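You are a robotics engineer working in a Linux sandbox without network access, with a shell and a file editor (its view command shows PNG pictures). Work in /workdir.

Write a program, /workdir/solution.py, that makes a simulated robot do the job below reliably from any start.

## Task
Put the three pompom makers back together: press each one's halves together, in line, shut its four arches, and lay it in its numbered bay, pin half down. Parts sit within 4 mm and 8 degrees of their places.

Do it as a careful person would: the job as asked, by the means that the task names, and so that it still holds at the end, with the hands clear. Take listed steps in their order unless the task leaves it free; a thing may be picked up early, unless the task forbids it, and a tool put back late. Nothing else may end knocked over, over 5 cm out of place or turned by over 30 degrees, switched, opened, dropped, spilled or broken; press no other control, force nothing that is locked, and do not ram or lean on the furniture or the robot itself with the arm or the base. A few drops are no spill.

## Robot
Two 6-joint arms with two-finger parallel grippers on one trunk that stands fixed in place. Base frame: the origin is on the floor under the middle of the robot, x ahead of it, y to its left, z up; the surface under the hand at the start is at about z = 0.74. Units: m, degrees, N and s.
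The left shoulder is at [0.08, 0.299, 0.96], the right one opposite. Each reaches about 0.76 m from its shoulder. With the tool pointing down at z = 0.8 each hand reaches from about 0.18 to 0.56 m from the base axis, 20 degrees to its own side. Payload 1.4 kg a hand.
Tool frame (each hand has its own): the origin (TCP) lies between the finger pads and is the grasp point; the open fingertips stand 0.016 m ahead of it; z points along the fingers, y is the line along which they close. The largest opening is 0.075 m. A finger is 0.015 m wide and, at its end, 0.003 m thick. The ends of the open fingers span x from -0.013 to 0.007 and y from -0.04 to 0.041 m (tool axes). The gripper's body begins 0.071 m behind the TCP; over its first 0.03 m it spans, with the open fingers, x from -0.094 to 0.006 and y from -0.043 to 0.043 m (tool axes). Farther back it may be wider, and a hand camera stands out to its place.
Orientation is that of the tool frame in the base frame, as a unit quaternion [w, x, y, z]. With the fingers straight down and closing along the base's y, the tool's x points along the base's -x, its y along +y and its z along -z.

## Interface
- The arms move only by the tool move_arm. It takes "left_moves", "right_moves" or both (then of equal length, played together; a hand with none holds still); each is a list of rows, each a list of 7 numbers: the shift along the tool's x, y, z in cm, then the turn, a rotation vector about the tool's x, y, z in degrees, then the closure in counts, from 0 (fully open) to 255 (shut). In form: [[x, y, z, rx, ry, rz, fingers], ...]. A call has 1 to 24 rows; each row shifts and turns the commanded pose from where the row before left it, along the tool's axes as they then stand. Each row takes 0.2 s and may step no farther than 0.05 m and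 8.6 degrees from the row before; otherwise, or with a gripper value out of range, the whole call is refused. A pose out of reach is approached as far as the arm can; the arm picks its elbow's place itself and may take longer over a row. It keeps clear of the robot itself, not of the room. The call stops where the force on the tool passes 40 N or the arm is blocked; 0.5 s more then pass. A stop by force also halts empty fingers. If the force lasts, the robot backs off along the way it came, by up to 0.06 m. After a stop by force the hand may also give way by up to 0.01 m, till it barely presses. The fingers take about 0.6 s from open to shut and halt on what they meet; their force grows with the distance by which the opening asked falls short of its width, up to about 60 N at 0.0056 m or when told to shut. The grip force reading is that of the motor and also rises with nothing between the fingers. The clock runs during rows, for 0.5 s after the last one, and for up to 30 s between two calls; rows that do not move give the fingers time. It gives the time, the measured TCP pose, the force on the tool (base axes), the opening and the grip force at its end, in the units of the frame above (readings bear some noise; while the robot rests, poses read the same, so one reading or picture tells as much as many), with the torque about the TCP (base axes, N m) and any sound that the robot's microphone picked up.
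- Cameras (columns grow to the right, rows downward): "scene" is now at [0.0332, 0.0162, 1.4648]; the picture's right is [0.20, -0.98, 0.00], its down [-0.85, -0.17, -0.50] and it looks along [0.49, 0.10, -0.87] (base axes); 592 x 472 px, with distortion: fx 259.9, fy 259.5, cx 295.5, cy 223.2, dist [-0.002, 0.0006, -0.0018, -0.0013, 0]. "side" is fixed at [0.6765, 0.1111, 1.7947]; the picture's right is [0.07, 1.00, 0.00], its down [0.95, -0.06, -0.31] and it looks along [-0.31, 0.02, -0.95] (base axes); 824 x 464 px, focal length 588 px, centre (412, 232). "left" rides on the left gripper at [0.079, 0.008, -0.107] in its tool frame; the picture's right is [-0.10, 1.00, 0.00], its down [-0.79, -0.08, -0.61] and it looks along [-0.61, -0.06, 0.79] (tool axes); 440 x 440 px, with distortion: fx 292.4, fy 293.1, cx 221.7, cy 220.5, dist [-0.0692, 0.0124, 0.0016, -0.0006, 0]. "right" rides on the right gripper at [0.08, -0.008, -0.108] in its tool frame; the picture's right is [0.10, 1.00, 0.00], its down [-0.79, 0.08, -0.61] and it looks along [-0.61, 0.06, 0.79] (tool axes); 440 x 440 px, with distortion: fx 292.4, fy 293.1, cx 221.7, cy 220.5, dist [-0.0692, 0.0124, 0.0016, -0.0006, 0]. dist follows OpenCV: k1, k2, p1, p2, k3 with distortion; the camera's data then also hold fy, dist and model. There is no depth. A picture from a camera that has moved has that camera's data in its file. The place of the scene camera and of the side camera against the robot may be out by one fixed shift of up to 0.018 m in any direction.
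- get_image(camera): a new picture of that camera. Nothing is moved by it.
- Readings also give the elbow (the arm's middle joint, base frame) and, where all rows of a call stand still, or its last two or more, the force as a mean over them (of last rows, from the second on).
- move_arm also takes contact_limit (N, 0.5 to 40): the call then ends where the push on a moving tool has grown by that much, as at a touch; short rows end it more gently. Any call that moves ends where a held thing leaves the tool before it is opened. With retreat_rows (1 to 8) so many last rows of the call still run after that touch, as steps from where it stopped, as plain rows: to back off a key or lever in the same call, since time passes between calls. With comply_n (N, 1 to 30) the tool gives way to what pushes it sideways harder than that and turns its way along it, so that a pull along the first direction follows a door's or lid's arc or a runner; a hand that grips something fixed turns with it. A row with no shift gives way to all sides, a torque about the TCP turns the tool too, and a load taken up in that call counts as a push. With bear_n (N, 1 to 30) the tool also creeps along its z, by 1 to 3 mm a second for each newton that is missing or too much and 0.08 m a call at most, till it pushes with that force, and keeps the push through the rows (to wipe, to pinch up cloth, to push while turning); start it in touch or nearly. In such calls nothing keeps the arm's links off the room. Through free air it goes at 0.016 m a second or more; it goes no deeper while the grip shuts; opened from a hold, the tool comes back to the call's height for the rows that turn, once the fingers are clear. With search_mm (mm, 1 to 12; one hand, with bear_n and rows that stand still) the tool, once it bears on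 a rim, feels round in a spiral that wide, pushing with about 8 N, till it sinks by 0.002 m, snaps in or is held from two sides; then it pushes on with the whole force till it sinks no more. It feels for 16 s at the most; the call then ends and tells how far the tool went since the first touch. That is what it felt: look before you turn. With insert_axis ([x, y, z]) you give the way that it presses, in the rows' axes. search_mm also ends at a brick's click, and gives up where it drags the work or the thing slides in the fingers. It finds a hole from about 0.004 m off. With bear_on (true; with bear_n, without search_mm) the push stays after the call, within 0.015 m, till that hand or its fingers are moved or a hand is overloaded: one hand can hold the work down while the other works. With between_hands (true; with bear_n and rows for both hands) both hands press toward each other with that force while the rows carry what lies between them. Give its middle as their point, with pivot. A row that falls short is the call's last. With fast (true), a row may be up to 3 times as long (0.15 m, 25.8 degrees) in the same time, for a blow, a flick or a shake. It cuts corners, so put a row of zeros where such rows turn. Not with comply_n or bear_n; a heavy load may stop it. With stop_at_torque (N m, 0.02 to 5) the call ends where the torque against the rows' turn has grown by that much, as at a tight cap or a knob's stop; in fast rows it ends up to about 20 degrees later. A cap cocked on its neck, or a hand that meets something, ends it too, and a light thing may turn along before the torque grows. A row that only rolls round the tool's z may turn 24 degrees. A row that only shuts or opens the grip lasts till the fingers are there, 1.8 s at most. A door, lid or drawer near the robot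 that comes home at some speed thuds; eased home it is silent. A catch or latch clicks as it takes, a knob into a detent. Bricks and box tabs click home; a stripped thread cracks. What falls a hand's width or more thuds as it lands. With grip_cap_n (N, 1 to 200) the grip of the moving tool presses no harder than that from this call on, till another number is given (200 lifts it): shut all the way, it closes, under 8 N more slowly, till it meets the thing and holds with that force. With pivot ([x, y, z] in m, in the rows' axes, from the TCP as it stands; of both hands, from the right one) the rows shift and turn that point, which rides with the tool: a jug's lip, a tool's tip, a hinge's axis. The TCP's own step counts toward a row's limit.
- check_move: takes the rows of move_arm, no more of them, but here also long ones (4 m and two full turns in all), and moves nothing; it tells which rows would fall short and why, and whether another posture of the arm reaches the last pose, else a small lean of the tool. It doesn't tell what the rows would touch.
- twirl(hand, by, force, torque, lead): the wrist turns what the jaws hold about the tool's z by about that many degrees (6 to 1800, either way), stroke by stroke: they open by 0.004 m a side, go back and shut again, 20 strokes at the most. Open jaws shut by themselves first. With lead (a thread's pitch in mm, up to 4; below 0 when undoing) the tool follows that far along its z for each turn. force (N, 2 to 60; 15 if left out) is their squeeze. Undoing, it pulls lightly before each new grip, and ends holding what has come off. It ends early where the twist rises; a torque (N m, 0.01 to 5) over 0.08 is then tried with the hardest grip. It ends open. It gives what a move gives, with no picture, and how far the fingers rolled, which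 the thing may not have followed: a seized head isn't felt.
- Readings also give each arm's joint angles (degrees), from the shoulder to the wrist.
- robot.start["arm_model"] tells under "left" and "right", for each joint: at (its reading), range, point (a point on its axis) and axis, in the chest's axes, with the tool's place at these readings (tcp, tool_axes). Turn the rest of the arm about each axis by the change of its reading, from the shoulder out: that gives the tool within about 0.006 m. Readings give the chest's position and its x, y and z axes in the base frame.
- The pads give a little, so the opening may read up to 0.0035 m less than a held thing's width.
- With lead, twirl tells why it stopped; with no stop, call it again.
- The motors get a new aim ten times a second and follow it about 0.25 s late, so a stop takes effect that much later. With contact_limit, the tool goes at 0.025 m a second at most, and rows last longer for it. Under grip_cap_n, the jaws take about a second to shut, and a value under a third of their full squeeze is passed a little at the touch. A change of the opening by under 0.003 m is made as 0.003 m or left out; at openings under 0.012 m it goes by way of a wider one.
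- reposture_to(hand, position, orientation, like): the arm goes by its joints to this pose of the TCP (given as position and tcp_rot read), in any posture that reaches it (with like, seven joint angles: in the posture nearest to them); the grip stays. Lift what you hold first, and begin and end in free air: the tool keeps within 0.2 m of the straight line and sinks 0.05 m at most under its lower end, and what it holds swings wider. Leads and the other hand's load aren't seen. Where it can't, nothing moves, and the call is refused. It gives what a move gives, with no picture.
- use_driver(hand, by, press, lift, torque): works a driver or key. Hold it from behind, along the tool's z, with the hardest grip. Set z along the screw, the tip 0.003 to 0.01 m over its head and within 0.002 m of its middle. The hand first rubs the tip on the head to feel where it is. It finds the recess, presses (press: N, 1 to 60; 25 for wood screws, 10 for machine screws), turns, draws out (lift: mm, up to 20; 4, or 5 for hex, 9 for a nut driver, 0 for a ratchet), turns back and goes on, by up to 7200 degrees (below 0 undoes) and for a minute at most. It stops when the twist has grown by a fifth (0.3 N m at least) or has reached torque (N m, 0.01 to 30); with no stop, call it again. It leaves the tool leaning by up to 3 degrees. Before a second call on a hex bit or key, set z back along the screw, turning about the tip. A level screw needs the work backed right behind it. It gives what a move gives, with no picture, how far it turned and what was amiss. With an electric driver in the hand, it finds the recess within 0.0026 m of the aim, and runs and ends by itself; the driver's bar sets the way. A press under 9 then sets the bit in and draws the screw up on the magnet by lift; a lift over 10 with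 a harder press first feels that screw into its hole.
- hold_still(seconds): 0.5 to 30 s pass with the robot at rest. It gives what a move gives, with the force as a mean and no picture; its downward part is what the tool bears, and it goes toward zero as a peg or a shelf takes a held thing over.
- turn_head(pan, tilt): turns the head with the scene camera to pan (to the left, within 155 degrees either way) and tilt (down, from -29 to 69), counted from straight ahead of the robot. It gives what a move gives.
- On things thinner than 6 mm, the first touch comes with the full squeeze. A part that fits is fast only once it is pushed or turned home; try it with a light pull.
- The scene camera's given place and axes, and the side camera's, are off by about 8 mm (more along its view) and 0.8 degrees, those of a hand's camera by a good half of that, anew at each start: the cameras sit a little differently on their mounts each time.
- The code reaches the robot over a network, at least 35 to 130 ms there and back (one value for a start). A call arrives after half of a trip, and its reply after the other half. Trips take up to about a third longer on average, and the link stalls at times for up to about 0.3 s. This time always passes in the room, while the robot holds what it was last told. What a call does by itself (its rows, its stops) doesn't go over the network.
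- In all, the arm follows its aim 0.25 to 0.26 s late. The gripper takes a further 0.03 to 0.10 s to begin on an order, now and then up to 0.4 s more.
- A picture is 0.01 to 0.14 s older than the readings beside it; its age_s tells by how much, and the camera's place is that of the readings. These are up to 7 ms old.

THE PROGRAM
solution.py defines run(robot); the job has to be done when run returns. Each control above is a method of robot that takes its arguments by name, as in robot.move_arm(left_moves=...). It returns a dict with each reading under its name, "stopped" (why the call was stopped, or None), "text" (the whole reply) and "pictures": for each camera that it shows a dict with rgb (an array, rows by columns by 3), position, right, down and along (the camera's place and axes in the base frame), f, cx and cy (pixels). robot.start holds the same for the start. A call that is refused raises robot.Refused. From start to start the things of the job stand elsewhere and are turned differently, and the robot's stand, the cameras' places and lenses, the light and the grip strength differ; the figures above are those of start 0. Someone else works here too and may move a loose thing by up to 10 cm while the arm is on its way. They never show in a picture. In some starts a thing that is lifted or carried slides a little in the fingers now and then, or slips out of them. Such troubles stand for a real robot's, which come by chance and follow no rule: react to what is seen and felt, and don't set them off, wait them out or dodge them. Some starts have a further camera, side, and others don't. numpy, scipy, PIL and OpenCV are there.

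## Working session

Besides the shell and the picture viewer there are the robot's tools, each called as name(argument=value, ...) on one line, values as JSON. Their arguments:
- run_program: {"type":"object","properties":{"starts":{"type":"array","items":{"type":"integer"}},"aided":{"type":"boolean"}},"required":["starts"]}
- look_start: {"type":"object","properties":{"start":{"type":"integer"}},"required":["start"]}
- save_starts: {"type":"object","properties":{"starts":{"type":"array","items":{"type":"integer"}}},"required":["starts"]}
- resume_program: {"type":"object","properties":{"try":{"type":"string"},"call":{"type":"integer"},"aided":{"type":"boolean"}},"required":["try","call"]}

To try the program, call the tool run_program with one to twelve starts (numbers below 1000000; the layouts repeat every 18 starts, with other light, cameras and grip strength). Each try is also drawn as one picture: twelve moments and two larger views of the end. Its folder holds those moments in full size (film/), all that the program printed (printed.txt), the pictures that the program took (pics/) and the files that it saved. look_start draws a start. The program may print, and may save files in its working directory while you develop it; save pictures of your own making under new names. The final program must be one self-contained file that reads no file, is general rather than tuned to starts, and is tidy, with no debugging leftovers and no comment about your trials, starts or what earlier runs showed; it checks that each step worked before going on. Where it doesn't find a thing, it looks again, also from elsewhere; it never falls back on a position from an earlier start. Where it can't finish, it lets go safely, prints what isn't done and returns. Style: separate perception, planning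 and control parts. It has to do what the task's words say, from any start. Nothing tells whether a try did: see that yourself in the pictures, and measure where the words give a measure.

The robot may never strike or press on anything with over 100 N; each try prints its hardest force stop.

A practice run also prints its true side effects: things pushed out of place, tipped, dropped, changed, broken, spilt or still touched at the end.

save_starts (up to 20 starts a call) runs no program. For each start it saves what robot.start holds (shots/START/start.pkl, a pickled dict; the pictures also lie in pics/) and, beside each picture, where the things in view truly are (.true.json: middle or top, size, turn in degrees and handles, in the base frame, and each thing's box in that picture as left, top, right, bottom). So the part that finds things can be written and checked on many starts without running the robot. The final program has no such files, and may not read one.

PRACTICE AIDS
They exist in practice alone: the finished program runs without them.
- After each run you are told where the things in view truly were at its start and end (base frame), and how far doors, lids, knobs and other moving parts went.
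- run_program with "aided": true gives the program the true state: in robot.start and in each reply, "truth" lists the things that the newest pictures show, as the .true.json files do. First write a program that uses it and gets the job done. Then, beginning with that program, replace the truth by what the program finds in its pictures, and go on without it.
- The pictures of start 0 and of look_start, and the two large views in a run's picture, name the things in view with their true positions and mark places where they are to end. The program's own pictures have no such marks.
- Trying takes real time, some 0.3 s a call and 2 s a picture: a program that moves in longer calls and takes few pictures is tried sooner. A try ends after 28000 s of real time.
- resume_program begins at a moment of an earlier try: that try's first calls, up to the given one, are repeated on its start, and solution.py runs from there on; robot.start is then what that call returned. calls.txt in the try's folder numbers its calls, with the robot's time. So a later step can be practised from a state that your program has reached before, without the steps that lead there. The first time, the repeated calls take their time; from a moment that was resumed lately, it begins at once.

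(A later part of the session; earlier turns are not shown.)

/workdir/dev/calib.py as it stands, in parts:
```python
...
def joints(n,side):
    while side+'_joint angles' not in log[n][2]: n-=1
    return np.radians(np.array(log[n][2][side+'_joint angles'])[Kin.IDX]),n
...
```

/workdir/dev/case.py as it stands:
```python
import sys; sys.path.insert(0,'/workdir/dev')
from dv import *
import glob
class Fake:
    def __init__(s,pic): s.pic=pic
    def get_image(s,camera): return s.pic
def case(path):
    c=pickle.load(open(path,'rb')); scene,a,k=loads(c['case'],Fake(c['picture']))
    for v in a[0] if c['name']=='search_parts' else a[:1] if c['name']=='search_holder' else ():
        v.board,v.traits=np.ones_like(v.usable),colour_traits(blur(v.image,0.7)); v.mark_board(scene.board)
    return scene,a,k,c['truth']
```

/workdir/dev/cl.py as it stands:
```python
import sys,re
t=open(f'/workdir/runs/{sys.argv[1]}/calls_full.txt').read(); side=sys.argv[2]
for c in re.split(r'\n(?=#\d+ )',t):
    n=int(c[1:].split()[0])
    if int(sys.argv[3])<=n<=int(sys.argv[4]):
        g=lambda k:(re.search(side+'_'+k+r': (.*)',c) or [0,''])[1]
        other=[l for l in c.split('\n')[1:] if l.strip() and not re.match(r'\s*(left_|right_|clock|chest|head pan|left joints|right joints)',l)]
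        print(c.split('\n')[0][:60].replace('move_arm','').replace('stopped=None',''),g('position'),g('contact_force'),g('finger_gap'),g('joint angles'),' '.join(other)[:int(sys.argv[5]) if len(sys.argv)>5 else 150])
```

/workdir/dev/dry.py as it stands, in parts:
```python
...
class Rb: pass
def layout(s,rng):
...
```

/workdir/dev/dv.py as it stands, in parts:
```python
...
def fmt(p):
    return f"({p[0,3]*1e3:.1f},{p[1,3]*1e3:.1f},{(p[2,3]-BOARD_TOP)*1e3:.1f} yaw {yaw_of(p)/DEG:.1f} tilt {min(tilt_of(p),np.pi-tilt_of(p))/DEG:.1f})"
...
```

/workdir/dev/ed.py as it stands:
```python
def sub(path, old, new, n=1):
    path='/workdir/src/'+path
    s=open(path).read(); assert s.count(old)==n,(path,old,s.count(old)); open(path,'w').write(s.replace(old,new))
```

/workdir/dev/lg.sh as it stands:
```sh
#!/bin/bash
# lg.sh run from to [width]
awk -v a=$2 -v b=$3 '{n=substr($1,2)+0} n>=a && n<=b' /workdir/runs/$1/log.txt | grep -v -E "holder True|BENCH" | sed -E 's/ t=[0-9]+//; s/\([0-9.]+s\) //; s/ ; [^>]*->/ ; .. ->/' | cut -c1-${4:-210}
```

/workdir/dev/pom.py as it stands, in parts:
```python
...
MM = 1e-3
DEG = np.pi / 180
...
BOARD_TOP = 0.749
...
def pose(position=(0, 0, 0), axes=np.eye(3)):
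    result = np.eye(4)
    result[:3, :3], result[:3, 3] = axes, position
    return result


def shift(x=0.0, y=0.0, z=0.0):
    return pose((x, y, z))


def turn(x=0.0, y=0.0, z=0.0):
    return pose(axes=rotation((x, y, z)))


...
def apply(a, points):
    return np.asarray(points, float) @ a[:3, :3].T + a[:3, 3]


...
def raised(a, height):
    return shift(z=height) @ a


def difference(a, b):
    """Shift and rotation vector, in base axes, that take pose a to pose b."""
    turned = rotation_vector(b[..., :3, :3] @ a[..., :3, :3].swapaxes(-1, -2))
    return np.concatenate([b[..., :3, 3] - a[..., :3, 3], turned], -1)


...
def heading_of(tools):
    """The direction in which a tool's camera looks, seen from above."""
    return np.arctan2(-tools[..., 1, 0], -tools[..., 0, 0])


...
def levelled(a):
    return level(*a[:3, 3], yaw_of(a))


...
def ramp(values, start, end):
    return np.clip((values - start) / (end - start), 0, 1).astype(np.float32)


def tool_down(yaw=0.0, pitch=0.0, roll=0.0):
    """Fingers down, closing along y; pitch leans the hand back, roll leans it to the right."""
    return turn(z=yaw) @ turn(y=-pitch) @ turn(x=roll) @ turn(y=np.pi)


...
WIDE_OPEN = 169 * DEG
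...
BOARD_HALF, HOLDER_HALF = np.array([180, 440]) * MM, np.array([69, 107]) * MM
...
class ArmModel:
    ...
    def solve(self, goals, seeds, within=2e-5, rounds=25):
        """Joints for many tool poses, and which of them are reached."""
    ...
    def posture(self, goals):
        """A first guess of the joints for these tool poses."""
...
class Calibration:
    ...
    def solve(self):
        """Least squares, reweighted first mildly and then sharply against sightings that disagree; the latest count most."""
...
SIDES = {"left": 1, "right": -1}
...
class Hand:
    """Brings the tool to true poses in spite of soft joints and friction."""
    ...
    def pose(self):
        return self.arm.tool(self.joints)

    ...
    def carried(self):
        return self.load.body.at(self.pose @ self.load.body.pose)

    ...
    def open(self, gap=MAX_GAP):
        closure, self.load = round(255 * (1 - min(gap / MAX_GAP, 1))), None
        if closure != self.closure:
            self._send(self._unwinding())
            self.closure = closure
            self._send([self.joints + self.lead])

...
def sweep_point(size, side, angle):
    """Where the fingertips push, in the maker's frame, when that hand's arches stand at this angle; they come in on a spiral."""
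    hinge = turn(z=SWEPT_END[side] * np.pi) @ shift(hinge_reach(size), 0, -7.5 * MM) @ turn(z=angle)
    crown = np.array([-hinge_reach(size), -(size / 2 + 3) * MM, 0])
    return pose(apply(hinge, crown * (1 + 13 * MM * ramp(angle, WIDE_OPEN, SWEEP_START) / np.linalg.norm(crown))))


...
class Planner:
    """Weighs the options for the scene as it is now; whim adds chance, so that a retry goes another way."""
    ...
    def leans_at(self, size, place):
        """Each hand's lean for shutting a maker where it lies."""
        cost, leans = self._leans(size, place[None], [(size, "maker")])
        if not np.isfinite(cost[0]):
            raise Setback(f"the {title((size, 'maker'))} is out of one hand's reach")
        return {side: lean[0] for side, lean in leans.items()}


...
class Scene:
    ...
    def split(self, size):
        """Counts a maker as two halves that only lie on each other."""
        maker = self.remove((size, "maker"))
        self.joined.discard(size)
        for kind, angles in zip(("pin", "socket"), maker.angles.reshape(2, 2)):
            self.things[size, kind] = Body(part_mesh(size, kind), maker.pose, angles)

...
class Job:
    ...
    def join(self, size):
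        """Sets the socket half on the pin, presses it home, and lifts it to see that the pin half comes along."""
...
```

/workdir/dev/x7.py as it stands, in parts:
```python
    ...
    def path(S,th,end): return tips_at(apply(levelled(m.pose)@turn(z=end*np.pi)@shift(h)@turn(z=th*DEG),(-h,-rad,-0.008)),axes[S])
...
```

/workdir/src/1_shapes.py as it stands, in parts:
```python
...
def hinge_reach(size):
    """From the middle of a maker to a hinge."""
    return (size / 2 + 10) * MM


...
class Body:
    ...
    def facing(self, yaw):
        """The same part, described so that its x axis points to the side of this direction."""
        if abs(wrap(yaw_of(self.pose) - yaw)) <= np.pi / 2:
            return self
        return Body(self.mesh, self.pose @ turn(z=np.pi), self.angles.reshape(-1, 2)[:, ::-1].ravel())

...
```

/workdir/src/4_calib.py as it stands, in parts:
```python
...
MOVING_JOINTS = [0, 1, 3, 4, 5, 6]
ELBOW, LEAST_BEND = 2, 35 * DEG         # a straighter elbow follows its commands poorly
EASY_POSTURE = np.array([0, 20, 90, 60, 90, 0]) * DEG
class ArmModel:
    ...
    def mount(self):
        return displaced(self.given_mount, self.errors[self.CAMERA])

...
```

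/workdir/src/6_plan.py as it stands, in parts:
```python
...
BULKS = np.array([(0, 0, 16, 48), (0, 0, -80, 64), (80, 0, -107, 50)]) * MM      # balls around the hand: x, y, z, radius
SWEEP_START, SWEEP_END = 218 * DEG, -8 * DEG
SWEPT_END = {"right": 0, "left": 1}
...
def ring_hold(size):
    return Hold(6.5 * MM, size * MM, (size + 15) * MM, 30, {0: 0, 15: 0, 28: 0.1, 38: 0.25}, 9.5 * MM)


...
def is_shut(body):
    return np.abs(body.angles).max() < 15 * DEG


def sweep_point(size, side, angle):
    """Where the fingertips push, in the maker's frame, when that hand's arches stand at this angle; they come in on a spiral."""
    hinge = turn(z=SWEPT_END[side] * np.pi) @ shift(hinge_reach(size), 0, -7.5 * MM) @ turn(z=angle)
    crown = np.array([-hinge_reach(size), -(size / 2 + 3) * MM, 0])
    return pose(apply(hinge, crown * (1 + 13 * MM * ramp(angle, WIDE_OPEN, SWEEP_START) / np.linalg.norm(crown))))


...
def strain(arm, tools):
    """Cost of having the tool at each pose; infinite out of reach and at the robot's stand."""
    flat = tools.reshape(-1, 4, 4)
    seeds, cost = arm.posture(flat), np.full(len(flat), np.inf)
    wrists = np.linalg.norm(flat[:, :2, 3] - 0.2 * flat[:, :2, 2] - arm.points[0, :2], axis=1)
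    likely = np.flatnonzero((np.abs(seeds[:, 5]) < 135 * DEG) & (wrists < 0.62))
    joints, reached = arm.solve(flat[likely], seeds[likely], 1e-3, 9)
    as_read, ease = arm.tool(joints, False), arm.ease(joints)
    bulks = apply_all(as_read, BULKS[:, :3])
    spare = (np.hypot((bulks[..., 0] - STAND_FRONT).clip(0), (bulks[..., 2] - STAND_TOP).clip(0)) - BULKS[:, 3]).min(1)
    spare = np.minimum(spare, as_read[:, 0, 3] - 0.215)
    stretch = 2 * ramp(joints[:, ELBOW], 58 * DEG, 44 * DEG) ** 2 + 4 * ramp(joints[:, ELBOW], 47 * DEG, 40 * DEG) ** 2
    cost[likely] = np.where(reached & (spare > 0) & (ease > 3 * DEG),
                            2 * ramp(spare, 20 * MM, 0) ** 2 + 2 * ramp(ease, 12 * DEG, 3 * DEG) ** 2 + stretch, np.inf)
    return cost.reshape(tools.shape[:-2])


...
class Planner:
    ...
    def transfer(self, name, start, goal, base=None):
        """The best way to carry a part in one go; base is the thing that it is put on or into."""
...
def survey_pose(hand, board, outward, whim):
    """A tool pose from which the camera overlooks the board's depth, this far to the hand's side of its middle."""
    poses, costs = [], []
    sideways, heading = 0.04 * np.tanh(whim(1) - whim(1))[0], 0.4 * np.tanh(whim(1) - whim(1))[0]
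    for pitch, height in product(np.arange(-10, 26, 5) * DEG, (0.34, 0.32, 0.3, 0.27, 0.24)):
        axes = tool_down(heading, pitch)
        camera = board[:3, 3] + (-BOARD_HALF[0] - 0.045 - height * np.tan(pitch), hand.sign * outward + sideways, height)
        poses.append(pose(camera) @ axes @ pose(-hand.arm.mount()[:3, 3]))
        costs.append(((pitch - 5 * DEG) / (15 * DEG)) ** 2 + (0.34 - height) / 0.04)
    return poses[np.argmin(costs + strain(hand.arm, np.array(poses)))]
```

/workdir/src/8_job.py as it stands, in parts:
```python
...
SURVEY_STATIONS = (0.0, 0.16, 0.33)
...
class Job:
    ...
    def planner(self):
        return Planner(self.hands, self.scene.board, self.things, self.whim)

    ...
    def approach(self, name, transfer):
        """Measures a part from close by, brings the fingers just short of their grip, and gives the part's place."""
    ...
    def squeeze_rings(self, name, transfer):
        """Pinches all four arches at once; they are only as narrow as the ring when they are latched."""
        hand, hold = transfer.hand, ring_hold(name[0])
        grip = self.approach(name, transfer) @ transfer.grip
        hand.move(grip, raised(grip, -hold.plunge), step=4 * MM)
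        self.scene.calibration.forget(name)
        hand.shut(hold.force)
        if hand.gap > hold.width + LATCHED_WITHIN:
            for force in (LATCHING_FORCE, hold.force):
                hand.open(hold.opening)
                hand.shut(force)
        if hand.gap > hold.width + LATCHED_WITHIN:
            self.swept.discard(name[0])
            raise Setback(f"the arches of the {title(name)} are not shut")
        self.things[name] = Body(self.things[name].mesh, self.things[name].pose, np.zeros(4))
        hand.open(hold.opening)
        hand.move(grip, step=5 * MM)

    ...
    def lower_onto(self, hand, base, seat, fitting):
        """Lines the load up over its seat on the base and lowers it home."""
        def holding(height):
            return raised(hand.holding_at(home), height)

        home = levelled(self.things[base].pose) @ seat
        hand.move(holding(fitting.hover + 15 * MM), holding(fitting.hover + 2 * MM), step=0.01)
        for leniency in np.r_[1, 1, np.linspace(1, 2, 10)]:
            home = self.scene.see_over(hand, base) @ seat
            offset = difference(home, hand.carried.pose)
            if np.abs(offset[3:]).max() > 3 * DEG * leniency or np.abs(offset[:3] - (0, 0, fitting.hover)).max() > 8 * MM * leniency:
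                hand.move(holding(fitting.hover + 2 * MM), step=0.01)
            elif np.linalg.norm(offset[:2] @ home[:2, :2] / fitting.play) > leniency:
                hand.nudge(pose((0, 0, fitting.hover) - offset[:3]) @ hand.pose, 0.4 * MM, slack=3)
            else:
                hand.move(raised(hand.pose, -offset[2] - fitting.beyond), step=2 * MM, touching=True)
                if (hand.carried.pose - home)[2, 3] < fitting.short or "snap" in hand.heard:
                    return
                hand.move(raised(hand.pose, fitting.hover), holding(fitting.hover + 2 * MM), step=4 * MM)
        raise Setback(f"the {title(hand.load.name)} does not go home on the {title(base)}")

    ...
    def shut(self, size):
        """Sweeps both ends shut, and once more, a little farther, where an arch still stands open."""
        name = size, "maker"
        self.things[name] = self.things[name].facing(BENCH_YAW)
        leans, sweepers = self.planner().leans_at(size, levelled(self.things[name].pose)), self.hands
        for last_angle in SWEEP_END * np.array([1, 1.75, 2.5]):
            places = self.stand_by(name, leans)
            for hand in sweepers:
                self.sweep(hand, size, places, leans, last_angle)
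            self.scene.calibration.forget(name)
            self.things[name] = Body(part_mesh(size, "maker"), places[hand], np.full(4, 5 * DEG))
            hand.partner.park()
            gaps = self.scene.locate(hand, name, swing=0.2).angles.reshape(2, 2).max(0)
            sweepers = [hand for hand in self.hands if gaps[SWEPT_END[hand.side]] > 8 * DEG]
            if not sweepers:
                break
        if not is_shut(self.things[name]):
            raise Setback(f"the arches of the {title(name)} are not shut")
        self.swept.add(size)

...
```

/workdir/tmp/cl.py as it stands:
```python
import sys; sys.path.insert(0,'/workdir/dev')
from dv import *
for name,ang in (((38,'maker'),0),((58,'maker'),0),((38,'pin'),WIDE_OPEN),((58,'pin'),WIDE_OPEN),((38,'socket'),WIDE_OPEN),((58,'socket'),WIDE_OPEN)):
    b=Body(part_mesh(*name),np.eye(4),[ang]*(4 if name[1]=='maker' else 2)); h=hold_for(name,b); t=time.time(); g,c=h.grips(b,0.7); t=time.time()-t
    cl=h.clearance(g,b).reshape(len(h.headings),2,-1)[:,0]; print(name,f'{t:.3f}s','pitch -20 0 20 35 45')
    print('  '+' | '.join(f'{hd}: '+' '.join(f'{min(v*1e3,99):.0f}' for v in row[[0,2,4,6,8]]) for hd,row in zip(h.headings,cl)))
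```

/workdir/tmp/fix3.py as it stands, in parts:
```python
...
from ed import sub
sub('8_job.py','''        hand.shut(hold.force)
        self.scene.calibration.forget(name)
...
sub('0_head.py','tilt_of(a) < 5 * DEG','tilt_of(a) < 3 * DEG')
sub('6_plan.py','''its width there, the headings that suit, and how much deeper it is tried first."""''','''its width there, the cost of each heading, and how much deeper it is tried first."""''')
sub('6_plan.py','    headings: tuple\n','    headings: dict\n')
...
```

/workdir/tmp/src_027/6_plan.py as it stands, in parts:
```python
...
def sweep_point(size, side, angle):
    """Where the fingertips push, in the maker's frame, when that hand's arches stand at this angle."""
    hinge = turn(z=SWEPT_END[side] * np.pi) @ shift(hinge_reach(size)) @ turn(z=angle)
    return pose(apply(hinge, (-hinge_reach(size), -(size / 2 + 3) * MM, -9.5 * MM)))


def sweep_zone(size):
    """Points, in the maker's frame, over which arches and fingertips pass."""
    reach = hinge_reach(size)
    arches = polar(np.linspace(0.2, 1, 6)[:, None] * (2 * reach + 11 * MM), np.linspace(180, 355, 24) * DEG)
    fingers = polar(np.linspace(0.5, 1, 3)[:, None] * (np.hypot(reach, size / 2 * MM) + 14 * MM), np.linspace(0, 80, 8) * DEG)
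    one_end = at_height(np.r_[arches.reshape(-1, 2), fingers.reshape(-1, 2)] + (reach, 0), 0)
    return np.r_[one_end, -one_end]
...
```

```bash
cd /workdir; dev/lg.sh 029_start143 0 12 150; dev/lg.sh 029_start143 100 108 150; dev/lg.sh 029_start143 305 318 150; echo; dev/lg.sh 029_start134 146 158 150; echo; dev/lg.sh 029_start140 148 155 150; echo; dev/lg.sh 029_start141 134 142 150; echo;  dev/lg.sh 029_start138 17 19 150
```

```text
#2  fingers l 0.96[1.0 -2.3 -2.2 | -0.6 -0.1 -0.4]
#3  fingers r 0.95[-1.7 -3.2 -2.6 | 0.3 0.3 -0.3]
#5  board (552.0,-144.0,0.0 yaw 0.0 tilt 0.0) None
#5 !!! Looking again, because a place is out of reach.
#7 !!! Looking again, because a place is out of reach.
#9 !!! Looking again, because a place is out of reach.
#104 !!! Looking again, because a place is out of reach.
#106 !!! Looking again, because a place is out of reach.
#311 !!! Looking again, because a place is out of reach.
#314 !!! Looking again, because a place is out of reach.
#316 !!! Looking again, because a place is out of reach.
#318 !!! Looking again, because a place is out of reach.

#151 !!! Looking again, because a place is out of reach.
#154 !!! Looking again, because a place is out of reach.
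#156 !!! Looking again, because a place is out of reach.

#150  over [[0.8, 0.82], [0.8, 0.82]] rel [1.3 0.3 20.9 | -0.1 -0.7 0.2] true bay [ 2.  0. 20.] 0 tt2
#153  over [[0.8, 0.81], [0.8, 0.82]] rel [2.9 -0.6 21.5 | -0.9 -5.2 0.1] true bay [ 4. -1. 21.] 0 tt7
#153  lowered FAILED (634.7,100.3,43.9 yaw 1.4 tilt 5.3) (625.1,30.5,-0.2 yaw 1.5 tilt 0.1) [-0.9, 1.8, 0.0] ''
#153 SEATED 38 FAILED None bay [ 4. -1. 21.] 0 tt7 [-0.0, 0.0, -0.0, -0.0] [-1.    0.67  0.    1.  ]
#153 !!! Looking again, because a place is out of reach.

#134  locate r m38 0.77[-1.6 2.5 -0.2 | 0.2 0.5 0.6] -> (430.8,-21.9,16.2 yaw -55.5 tilt 0.6) [11.  4. 15. -0.] lm2 chi 0.6/0.8 err [-11.16   1.41   0
#134  shut l gap 0.0
#137  locate l m38 0.85[0.7 -2.7 -0.8 | -0.7 -0.2 -0.6] -> (431.5,-24.4,15.6 yaw -56.2 tilt 0.2) [11. -0. 15. -0.] lm3 chi 0.4/0.3 err [-10.53  -1.02 
#140  bear l 10 [1.6, -1.4, 8.6] (432.5,-14.3,44.1 yaw -161.1 tilt 34.7) ''
#140 SHUT 38 FAILED [0.0, 11.5, 0.0, 15.6]
#140 !!! Looking again, because a place is out of reach.

#18 SURVEY 111 fits [0.93, 0.83, 0.83, 0.88, 0.94, 0.83, 0.83, 0.89, 0.85, 0.86, 0.83, 0.83, 0.62, 0.62, 0.68, 0.67, 0.64, 0.63, 0.69, 0.69, 0.7, 0.71
#18     H (620.5,19.2,0.8 yaw 0.3 tilt 0.1) [] lm4 chi 0.9/0.7 err [-9.51  2.2   0.83] 0 tt0
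#18     p58 (470.8,274.3,16.2 yaw 59.8 tilt 0.4) [170. 168.] lm1 chi 0.6/0.0 err [-9.86  1.34  0.23] -0 tt0
#18     s58 (604.8,-241.5,-0.7 yaw 18.8 tilt 0.6) [170. 169.] lm1 chi 0.5/0.0 
#18     s48 (459.3,-342.4,-1.9 yaw 1.5 tilt 0.6) [170. 168.] lm1 chi 1.0/0.0 err [-4.72  0.57 -1.89] 1 tt0
#18     p38 (456.7,93.2,16.7 yaw 60.3 tilt 0.4) [168. 172.] lm1 chi 0.5/0.0 err [-8.3   1.19  0.7 ] 0 tt0
#18     s38 (483.6,-415.9,-4.6 yaw 21.5 tilt 0.8) [166. 172.] -- err [-2.39 -0.9  -4.56] -0 tt0
#18 !!! Looking again, because not all parts were found.
```

```bash
cd /workdir/dev; dev=1; ./lg.sh 029_start141 100 134 140 | grep -v "^#1[01]. .*over"; grep BENCH ../runs/029_start141/log.txt | head -4; cat > /tmp/q.py <<'EOF'
import sys; sys.path.insert(0,'/workdir/dev')
from case import *
s,(hand,name,_),k,tr=case('/workdir/runs/029_start141/c137_locate.pkl')
hands=[hand,hand.partner]; P=Planner(hands,s.board,s.things,lambda n: np.zeros(n))
place=levelled(s.things[name].facing(BENCH_YAW).pose); leans=P.leans_at(38,place); print(fmt(place))
for h in hands:
    T=np.array([place@sweep_point(38,h.side,a*DEG)@leans[h.side] for a in (218,190,160,130,100,70,40,10,-14)]+[raised(place@sweep_point(38,h.side,218*DEG)@leans[h.side],0.04),place@HUB_TOP@leans[h.side]@HUB_LOOK])
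    j,ok=h.arm.solve(T,h.arm.posture(T)); print(h.side,fmt(leans[h.side])); print(np.c_[j/DEG,ok].round().T.astype(int))
EOF
python /tmp/q.py; python cl.py 029_start141 right 124 141 150
```

```text
#106  bear l 10 [1.1, -1.0, 8.8] (436.9,-19.7,44.7 yaw -173.7 tilt 34.7) ''
#115  locate r m38 0.77[-2.3 2.6 -0.8 | 0.6 -0.6 5.6] -> (431.0,-27.2,16.8 yaw -63.7 tilt 0.7) [11.  4. 15. -0.] lm1 chi 0.8/0.0 err [-8.28 
#115  shut r gap 0.0
#117  locate r m38 0.77[-1.5 2.5 -0.3 | 0.3 -0.0 0.3] -> (429.3,-24.8,16.4 yaw -63.4 tilt 0.9) [11.  5. 15.  0.] lm2 chi 0.9/0.7 err [-9.99 
#117  shut l gap 0.0
#120  locate l m38 0.84[1.1 -4.0 -0.3 | -1.2 -0.2 -0.5] -> (429.3,-28.1,15.9 yaw -63.8 tilt 0.6) [12. -0. 16. -0.] lm3 chi 0.8/0.5 err [-10.
#123  bear l 10 [-1.0, 0.3, 8.8] (432.9,-17.6,44.1 yaw -168.5 tilt 35.0) ''
#132  locate r m38 0.79[4.1 0.3 0.2 | 0.5 -0.6 7.1] -> (432.6,-24.4,16.5 yaw -56.2 tilt 0.7) [11.  1. 15. -0.] lm1 chi 0.7/0.0 err [-9.43 -1
#132  shut r gap 0.0
#134  locate r m38 0.77[-1.6 2.5 -0.2 | 0.2 0.5 0.6] -> (430.8,-21.9,16.2 yaw -55.5 tilt 0.6) [11.  4. 15. -0.] lm2 chi 0.6/0.8 err [-11.16 
#134  shut l gap 0.0
#19 t=40 BENCH 38 (8.5s) 2.5 (430.0,-30.0,16.0 yaw -70.0 tilt 0.0) ()
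#19 t=40 BENCH 48 (2.3s) 2.9 (392.5,-105.0,16.0 yaw -55.0 tilt 0.0) ()
#19 t=40 BENCH 58 (8.2s) 3.8 (417.5,-55.0,16.0 yaw -70.0 tilt 0.0) ((38, 'pin'),)
#162 t=334 BENCH 38 (1.0s) 0.4 (432.1,-24.8,18.1 yaw -55.0 tilt 0.0) ()
(430.8,-21.9,16.2 yaw -55.5 tilt 0.0)
left (-8.5,3.8,-735.9 yaw -105.0 tilt 35.0)
[[ 32  29  26  23  22  22  23  25  27  32  25]
 [ 38  37  38  39  41  44  47  48  49  31  33]
 [117 118 117 114 109 103  98  95  95 116 103]
 [ -5  -5  -3   0   3   6   8   8   8   2  16]
 [ 68  67  65  64  63  63  64  65  66  68  65]
 [ 54  51  48  45  44  44  45  47  49  54  47]
 [  1   1   1   1   1   1   1   1   1   1   1]]
right (8.4,-4.3,-736.0 yaw -105.0 tilt 37.7)
[[ 20  18  17  16  16  18  20  23  24  20  20]
 [ 61  59  55  52  48  46  44  45  46  57  39]
 [ 66  71  78  85  92  97 100  99  96  64  90]
 [ 34  33  31  28  24  20  17  16  16  40  33]
 [ 55  55  54  54  54  55  55  56  56  55  55]
 [  3   0  -1  -2  -2   0   3   6   8   3   2]
 [  1   1   1   1   1   1   1   1   1   1   1]]
#124  {'right_moves': 4}  [0.4996, -0.0448, 0.8091] [-10.9, -3.7, 0.3] 0.0 [18.7, 68.4, 0.0, 44.0, 60.4, 55.4, 10.4] 
#125  {'right_moves': 4}  [0.5016, -0.0412, 0.7748] [5.5, 0.0, 0.6] 0.0 [19.0, 70.8, 0.0, 47.2, 53.5, 55.4, 10.9] 
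#126  {'right_moves': 20}  [0.4177, -0.0547, 0.7704] [-4.4, -4.4, 0.7] 0.0 [20.9, 51.0, 0.0, 88.0, 31.9, 55.9, 13.6] 
#127  {'right_moves': 8}  [0.4233, -0.0475, 0.7714] [-5.4, -7.6, 2.4] 0.0 [21.9, 52.8, 0.0, 83.5, 35.3, 57.9, 16.0] 
#128  {'right_moves': 13}  [0.4489, -0.0626, 0.8502] [-7.8, -1.2, -0.4] 0.0 [18.6, 47.9, 0.0, 73.5, 50.0, 55.4, 10.7] 
#129  {'left_moves': 8}  [0.4492, -0.0626, 0.8504] [-4.0, -0.3, 0.8] 0.0 [18.6, 47.9, 0.0, 73.5, 49.9, 55.4, 10.7] 
#130  {'left_moves': 24}  [0.4496, -0.0624, 0.8501] [-4.4, -0.4, 0.4] 0.0 [18.6, 47.9, 0.0, 73.4, 49.9, 55.4, 10.7] 
#131  {'left_moves': 5}  [0.4498, -0.0625, 0.8501] [-5.0, 0.1, -0.1] 0.0 [18.5, 48.0, 0.0, 73.4, 49.9, 55.4, 10.7] 
#132 get_image {'camera': 'right'}      
#133  {'right_moves': 7}  [0.4559, -0.0588, 0.8465] [-5.6, -1.8, 0.4] 0.0 [19.3, 55.2, 0.0, 60.6, 60.4, 55.0, 2.9] 
#134 get_image {'camera': 'right'}      
#135  {'left_moves': 24}  [0.456, -0.0585, 0.8465] [-4.9, -1.3, 0.0] 0.0 [19.3, 55.3, 0.0, 60.5, 60.4, 55.0, 2.9] 
#136  {'left_moves': 5}  [0.456, -0.0584, 0.8464] [-4.8, -1.8, -0.2] 0.0 [19.3, 55.3, 0.0, 60.5, 60.4, 55.0, 2.9] 
#137 get_image {'camera': 'left'}      
#138  {'left_moves': 4}  [0.456, -0.0583, 0.8464] [-5.4, -1.6, 0.6] 0.0 [19.3, 55.3, 0.0, 60.5, 60.4, 55.0, 2.9] 
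#139  {'left_moves': 7}  [0.4561, -0.0582, 0.8466] [-4.0, -2.2, -0.9] 0.0 [19.3, 55.3, 0.0, 60.5, 60.4, 55.0, 2.9] 
#140  {'left_moves': 4}  [0.4561, -0.0581, 0.8466] [-5.3, -1.9, -0.2] 0.0 [19.3, 55.3, 0.0, 60.4, 60.4, 55.0, 2.9] 
#141  {'left_moves': 7}  [0.4562, -0.058, 0.8466] [-3.9, -1.9, 0.8] 0.0 [19.3, 55.3, 0.0, 60.4, 60.5, 55.0, 2.9] 
```

```bash
cd /workdir; cat > dev/e11.py <<'EOF'
import glob,re,sys
for d in sorted(sum((glob.glob('/workdir/runs/'+p) for p in sys.argv[1:]),[])):
    try: L=open(d+'/log.txt').read().split('\n')
    except OSError: continue
    out=[];cur=[];pend=''
    for l in L:
        m=re.search(r' bear ([lr]) 10 ',l)
        if m: pend+={'l':'R','r':'L'}[m[1]]
        m=re.search(r'locate . m(\d+) .*?\| \S+ \S+ (\S+)\].*\) \[(.*?)\] lm',l)
        if m and pend: cur.append(pend+'('+','.join(f'{float(x):.0f}' for x in m[3].split())+f'|{float(m[2]):.0f})'); pend=''
        m=re.search(r'SHUT (\d+) (FAILED )?\S+ \[(.*)\]',l)
        if m:
            a=[round(float(x)) for x in m[3].split(',')]; out.append(f"{m[1]}{'F' if m[2] else ''}:"+''.join(cur)+(str(a) if max(a) else '')); cur=[]
    print(d[-12:],' '.join(out).replace('-0','0'))
EOF
python dev/e11.py '026*' '027*' '029*'
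```

```text
026_start109 38:LR(9,-1,5,4|4)R(6,-1,0,4|1)[0, 7, 4, 0]
026_start114 38:LR(5,-1,7,3|2)[7, 0, 7, 3] 48:LR(-1,0,0,0|2) 58:LR(-1,-1,0,4|-1)[0, 0, 0, 4]
026_start115 48:LR(5,-1,0,3|0)[0, 5, 3, 0]
026_start117 48:LR(2,0,0,0|1)[0, 2, 0, 0]
026_start118 48:LR(-1,0,0,3|2)[0, 0, 3, 0]
026_start121 38:LR(11,-1,9,3|3)R(11,-1,9,3|4)R(8,-1,9,3|7)[0, 9, 9, 3] 48:LR(-1,0,0,3|0)[0, 0, 0, 3] 58:LR(3,0,0,0|1)[0, 3, 0, 0]
026_start124 38:LR(12,-1,4,4|3)R(12,-1,4,4|4)R(11,-1,4,3|5)[12, 0, 4, 4] 58:LR(-1,0,0,3|0)[0, 0, 0, 3] 48:LR(-1,0,0,3|-1)[0, 0, 0, 3]
026_start125 38:LR(10,4,11,0|3)R(6,4,3,0|0)[0, 7, 0, 3]
026_start126 38F:[12, 0, 3, 12] 38:LR(12,-1,12,3|-1)LR(11,2,12,0|1)R(11,3,11,0|3)R(9,4,11,0|7)[10, 0, 0, 12] 48:LR(-1,0,0,0|2) 58:LR(-1,0,0,3|-1)[0, 0, 0, 3]
026_start129 38:LR(-1,-1,-1,2|0)[0, 0, 3, 0]
026_start137 38:LR(7,3,3,0|2)[8, 0, 3, 0]
026_start140 
027_start109 38:LR(10,-1,10,3|2)R(10,-1,10,3|2)R(7,-1,0,4|1)[0, 7, 4, 0] 48:LR(4,0,0,0|0)[4, 0, 0, 0] 58:LR(3,0,0,3|-2)[0, 4, 0, 3]
027_start115 48:LR(3,0,0,0|0)[0, 4, 0, 0] 58:LR(-1,0,0,0|-1) 38F:[172, 51, 166, 58] 38:L(172,50,166,48|0)LR(8,-1,0,2|0)[8, 0, 0, 3]
027_start117 48:LR(4,0,0,0|0)[0, 4, 0, 0] 38:LR(6,-1,0,2|3)[6, 0, 2, 0] 58:LR(3,0,0,4|-2)[0, 4, 4, 0]
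027_start118 38:LR(6,-1,0,3|3)[6, 0, 4, 0] 48:LR(-1,0,0,0|4) 58:LR(2,0,0,4|-1)[0, 3, 0, 4]
027_start125 38:LR(9,5,11,0|2)R(7,3,0,0|0)[0, 7, 0, 0] 48:LR(-1,-1,-1,0|1) 58:LR(-1,0,0,0|1)
027_start140 38:LR(10,-1,14,4|4)R(5,-1,-1,4|3)[6, 0, 4, 0] 48:LR(-1,0,-1,0|1) 58:LR(3,0,-1,0|1)[4, 0, 0, 0]
029_start129 38:LR(10,3,14,0|5)R(10,4,7,0|4)R(7,11,8,-1|9)[0, 8, 8, 0] 48:LR(0,-1,0,0|-1) 58:LR(-1,0,0,0|1)
029_start134 48:LR(5,0,0,0|0)[0, 6, 0, 0] 38:LR(11,1,16,0|5)R(4,5,0,0|3)[5, 0, 0, 0] 58:LR(-1,-1,0,0|1)
029_start138 38:LR(6,0,0,0|2)[7, 0, 0, 0] 48:LR(3,0,0,0|0)[3, 0, 0, 0] 58:LR(4,0,0,0|0)[4, 0, 0, 0]
029_start140 38:LR(-1,-1,-1,0|1) 48:LR(-1,0,-1,0|1) 58:LR(-1,0,-1,0|0)
029_start141 38F:LR(11,4,15,0|6)R(11,1,15,0|7)[0, 12, 0, 16] 38:R(11,0,15,0|-1)LR(-1,0,0,-1|0) 48:LR(-1,0,0,0|1) 58:LR(4,0,0,0|0)[0, 4, 0, 0]
029_start143 48:LR(-1,-1,0,0|0)
```

```bash
cd /workdir; cat > /tmp/ed3.py <<'EOF'
import sys; sys.path.insert(0,'/workdir/dev')
from ed import sub
sub('6_plan.py','SWEEP_START, SWEEP_END = 218 * DEG, -8 * DEG','SWEEP_START, AT_CATCH, SWEEP_END = 218 * DEG, 15 * DEG, -10 * DEG')
sub('6_plan.py','''    """Where the fingertips push, in the maker's frame, when that hand's arches stand at this angle; they come in on a spiral."""
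    hinge = turn(z=SWEPT_END[side] * np.pi) @ shift(hinge_reach(size), 0, -7.5 * MM) @ turn(z=angle)
    crown = np.array([-hinge_reach(size), -(size / 2 + 3) * MM, 0])
    return pose(apply(hinge, crown * (1 + 13 * MM * ramp(angle, WIDE_OPEN, SWEEP_START) / np.linalg.norm(crown))))
''','''    """Where the fingertips push, in the maker's frame, when that hand's arches stand at this angle.

    They come in on a spiral, go round the hinge, and from the catch on head straight for the hub, lest the maker spin.
    """
    reach = hinge_reach(size)
    crown = np.array([-reach, -(size / 2 + 3) * MM, 0])
    crown *= 1 + 13 * MM * ramp(angle, WIDE_OPEN, SWEEP_START) / np.linalg.norm(crown)
    point = apply(turn(z=SWEPT_END[side] * np.pi) @ shift(reach) @ turn(z=max(angle, AT_CATCH)), crown)
    point *= 1 - reach * max(AT_CATCH - angle, 0) / np.linalg.norm(point)
    return shift(*point[:2], -7.5 * MM)
''')
sub('6_plan.py','''    return np.abs(body.angles).max() < 15 * DEG
''','''    """Whether all arches are at their catches or home."""
    return np.abs(body.angles).max() < AT_CATCH + 3 * DEG
''')
sub('6_plan.py','''    stretch = 2 * ramp(joints[:, ELBOW], 58 * DEG, 44 * DEG) ** 2 + 4 * ramp(joints[:, ELBOW], 47 * DEG, 40 * DEG) ** 2
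    cost[likely] = np.where(reached & (spare > 0) & (ease > 3 * DEG),
''','''    stretch = 2 * ramp(joints[:, ELBOW], 58 * DEG, 44 * DEG) ** 2 + 5 * ramp(joints[:, ELBOW], 48 * DEG, 39 * DEG) ** 2
    cost[likely] = np.where(reached & (spare > 0) & (ease > 3 * DEG) & (joints[:, ELBOW] > 38 * DEG),
''')
sub('4_calib.py','ELBOW, LEAST_BEND = 2, 35 * DEG ','ELBOW, LEAST_BEND = 2, 31 * DEG ')
sub('6_plan.py','''    for pitch, height in product(np.arange(-10, 26, 5) * DEG, (0.34, 0.32, 0.3, 0.27, 0.24)):
        axes = tool_down(heading, pitch)
        camera = board[:3, 3] + (-BOARD_HALF[0] - 0.045 - height * np.tan(pitch), hand.sign * outward + sideways, height)
        poses.append(pose(camera) @ axes @ pose(-hand.arm.mount()[:3, 3]))
        costs.append(((pitch - 5 * DEG) / (15 * DEG)) ** 2 + (0.34 - height) / 0.04)
''','''    for pitch, height, short in product(np.arange(-10, 26, 5) * DEG, (0.34, 0.32, 0.3, 0.27, 0.24), np.arange(5) * 0.04):
        axes = tool_down(heading - hand.sign * short / 0.3, pitch)
        camera = board[:3, 3] + (-BOARD_HALF[0] - 0.045 - height * np.tan(pitch), hand.sign * (outward + short) + sideways, height)
        poses.append(pose(camera) @ axes @ pose(-hand.arm.mount()[:3, 3]))
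        costs.append(((pitch - 5 * DEG) / (15 * DEG)) ** 2 + (0.34 - height + short) / 0.04)
''')
sub('8_job.py','''        leans, sweepers = self.planner().leans_at(size, levelled(self.things[name].pose)), self.hands
        for last_angle in SWEEP_END * np.array([1, 1.75, 2.5]):
''','''        sweepers = self.hands
        for last_angle in SWEEP_END * np.array([1, 1.6, 2.2]):
            leans = self.planner().leans_at(size, levelled(self.things[name].pose))
''')
sub('8_job.py','''gaps[SWEPT_END[hand.side]] > 8 * DEG]''','''gaps[SWEPT_END[hand.side]] > 11 * DEG]''')
sub('8_job.py','''        hand, hold = transfer.hand, ring_hold(name[0])
        grip = self.approach(name, transfer) @ transfer.grip
''','''        hand, hold = transfer.hand, replace(transfer.hold, opening=transfer.hold.opening + 8 * MM)
        grip = self.approach(name, replace(transfer, hold=hold)) @ transfer.grip
''')
sub('8_job.py','''            offset = difference(home, hand.carried.pose)
            if np.abs''','''            offset = difference(home, hand.carried.pose)
            if hand.arm.reach(holding(0))[ELBOW] < LEAST_BEND + 5 * DEG:
                break
            if np.abs''')
EOF
python /tmp/ed3.py; python dev/build.py; cat > /tmp/q.py <<'EOF'
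import sys; sys.path.insert(0,'/workdir/dev')
from dry import *
for s in range(18):
    rb=Rb(); rb.start=pickle.load(open(f'/workdir/shots/{s}/start.pkl','rb')); hands=[Hand(rb,x) for x in SIDES]; board,_=layout(s,None); out=[]
    board=shift(0.016,-0.014)@board
    for h in hands:
        for o in SURVEY_STATIONS:
            p=survey_pose(h,board,o,lambda n: np.zeros(n)); cam=p@h.arm.mount()
            out.append(f"{strain(h.arm,p[None])[0]:.1f}/h{(cam[2,3]-BOARD_TOP)*100:.0f}/p{np.degrees(np.arccos(-p[2,2])):.0f}/{heading_of(p)/DEG:.0f}")
    print(s,board[:2,3].round(2),*out)
for a in (218,169,90,20,15,0,-10,-22): print(a,sweep_point(38,'right',a*DEG)[:3,3]*1e3)
EOF
OMP_NUM_THREADS=1 python /tmp/q.py
```

```text
0 [0.45 0.06] 0.1/h34/p5/-0 0.0/h34/p5/-0 0.0/h34/p5/-0 0.0/h30/p10/-0 0.0/h34/p5/-0 0.0/h34/p5/-0
1 [ 0.45 -0.09] 0.2/h27/p10/-0 0.0/h34/p5/-0 0.0/h34/p5/-0 0.0/h34/p5/-0 0.0/h34/p5/-0 0.0/h34/p5/-0
2 [ 0.4  -0.09] 0.0/h27/p5/-0 0.0/h34/p5/-0 0.0/h34/p5/-0 0.0/h34/p5/-0 0.0/h34/p5/-0 0.0/h34/p5/-0
3 [0.55 0.06] 0.0/h34/p15/-0 0.0/h34/p5/-0 0.0/h34/p5/-0 0.1/h30/p20/-0 0.0/h34/p10/-0 0.0/h34/p5/-0
4 [ 0.45 -0.09] 0.1/h27/p10/-0 0.0/h34/p5/-0 0.0/h34/p5/-0 0.0/h34/p5/-0 0.0/h34/p5/-0 0.0/h34/p5/-0
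5 [0.4  0.01] 0.2/h34/p5/-0 0.0/h34/p5/-0 0.0/h34/p5/-0 0.4/h34/p5/-0 0.0/h34/p5/-0 0.0/h34/p5/-0
6 [ 0.45 -0.09] 0.1/h27/p10/-0 0.1/h34/p5/-0 0.0/h34/p5/-0 0.0/h34/p5/-0 0.0/h34/p5/-0 0.0/h34/p5/-0
7 [ 0.45 -0.09] 0.2/h32/p15/-8 0.0/h34/p5/-0 0.0/h34/p5/-0 0.0/h34/p5/-0 0.0/h34/p5/-0 0.0/h34/p5/-0
8 [ 0.55 -0.14] 0.1/h32/p20/-23 0.2/h34/p15/-0 0.1/h34/p5/-0 0.0/h34/p10/-0 0.0/h34/p5/-0 0.0/h34/p10/-0
9 [ 0.45 -0.04] 0.3/h32/p10/-0 0.0/h34/p5/-0 0.0/h34/p5/-0 0.0/h34/p10/-0 0.0/h34/p5/-0 0.0/h34/p5/-0
10 [ 0.45 -0.04] 0.3/h32/p10/-0 0.0/h34/p5/-0 0.0/h34/p5/-0 0.0/h34/p10/-0 0.0/h34/p5/-0 0.0/h34/p5/-0
11 [ 0.5  -0.14] 0.0/h32/p15/-23 0.0/h34/p15/-0 0.0/h34/p5/-0 0.0/h34/p5/-0 0.0/h34/p5/-0 0.0/h34/p5/-0
12 [0.55 0.01] 0.0/h32/p15/-0 0.0/h34/p10/-0 0.0/h34/p5/-0 0.0/h32/p15/-0 0.0/h34/p10/-0 0.0/h34/p5/-0
13 [ 0.5  -0.09] 0.1/h30/p15/-8 0.0/h34/p10/-0 0.0/h34/p5/-0 0.1/h34/p5/-0 0.0/h34/p5/-0 0.0/h34/p5/-0
14 [0.55 0.01] 0.5/h34/p15/-0 0.0/h34/p10/-0 0.0/h34/p5/-0 0.0/h32/p15/-0 0.0/h34/p10/-0 0.0/h34/p5/-0
15 [ 0.55 -0.04] 0.2/h32/p20/-0 0.0/h34/p10/-0 0.0/h34/p5/-0 0.0/h34/p15/-0 0.0/h34/p5/-0 0.0/h34/p5/-0
16 [0.45 0.06] 0.1/h34/p5/-0 0.0/h34/p5/-0 0.0/h34/p5/-0 0.0/h30/p10/-0 0.0/h34/p5/-0 0.0/h34/p5/-0
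17 [ 0.55 -0.14] 0.1/h32/p20/-23 0.2/h34/p15/-0 0.1/h34/p5/-0 0.0/h34/p10/-0 0.0/h34/p5/-0 0.0/h34/p10/-0
218 [41.63 47.76 -7.5 ]
169 [61.66 16.06 -7.5 ]
90 [ 51.  -29.   -7.5]
20 [  9.27 -30.59  -7.5 ]
15 [  6.68 -28.76  -7.5 ]
0 [  4.96 -21.36  -7.5 ]
-10 [  3.82 -16.43  -7.5 ]
-22 [  2.44 -10.51  -7.5 ]
```

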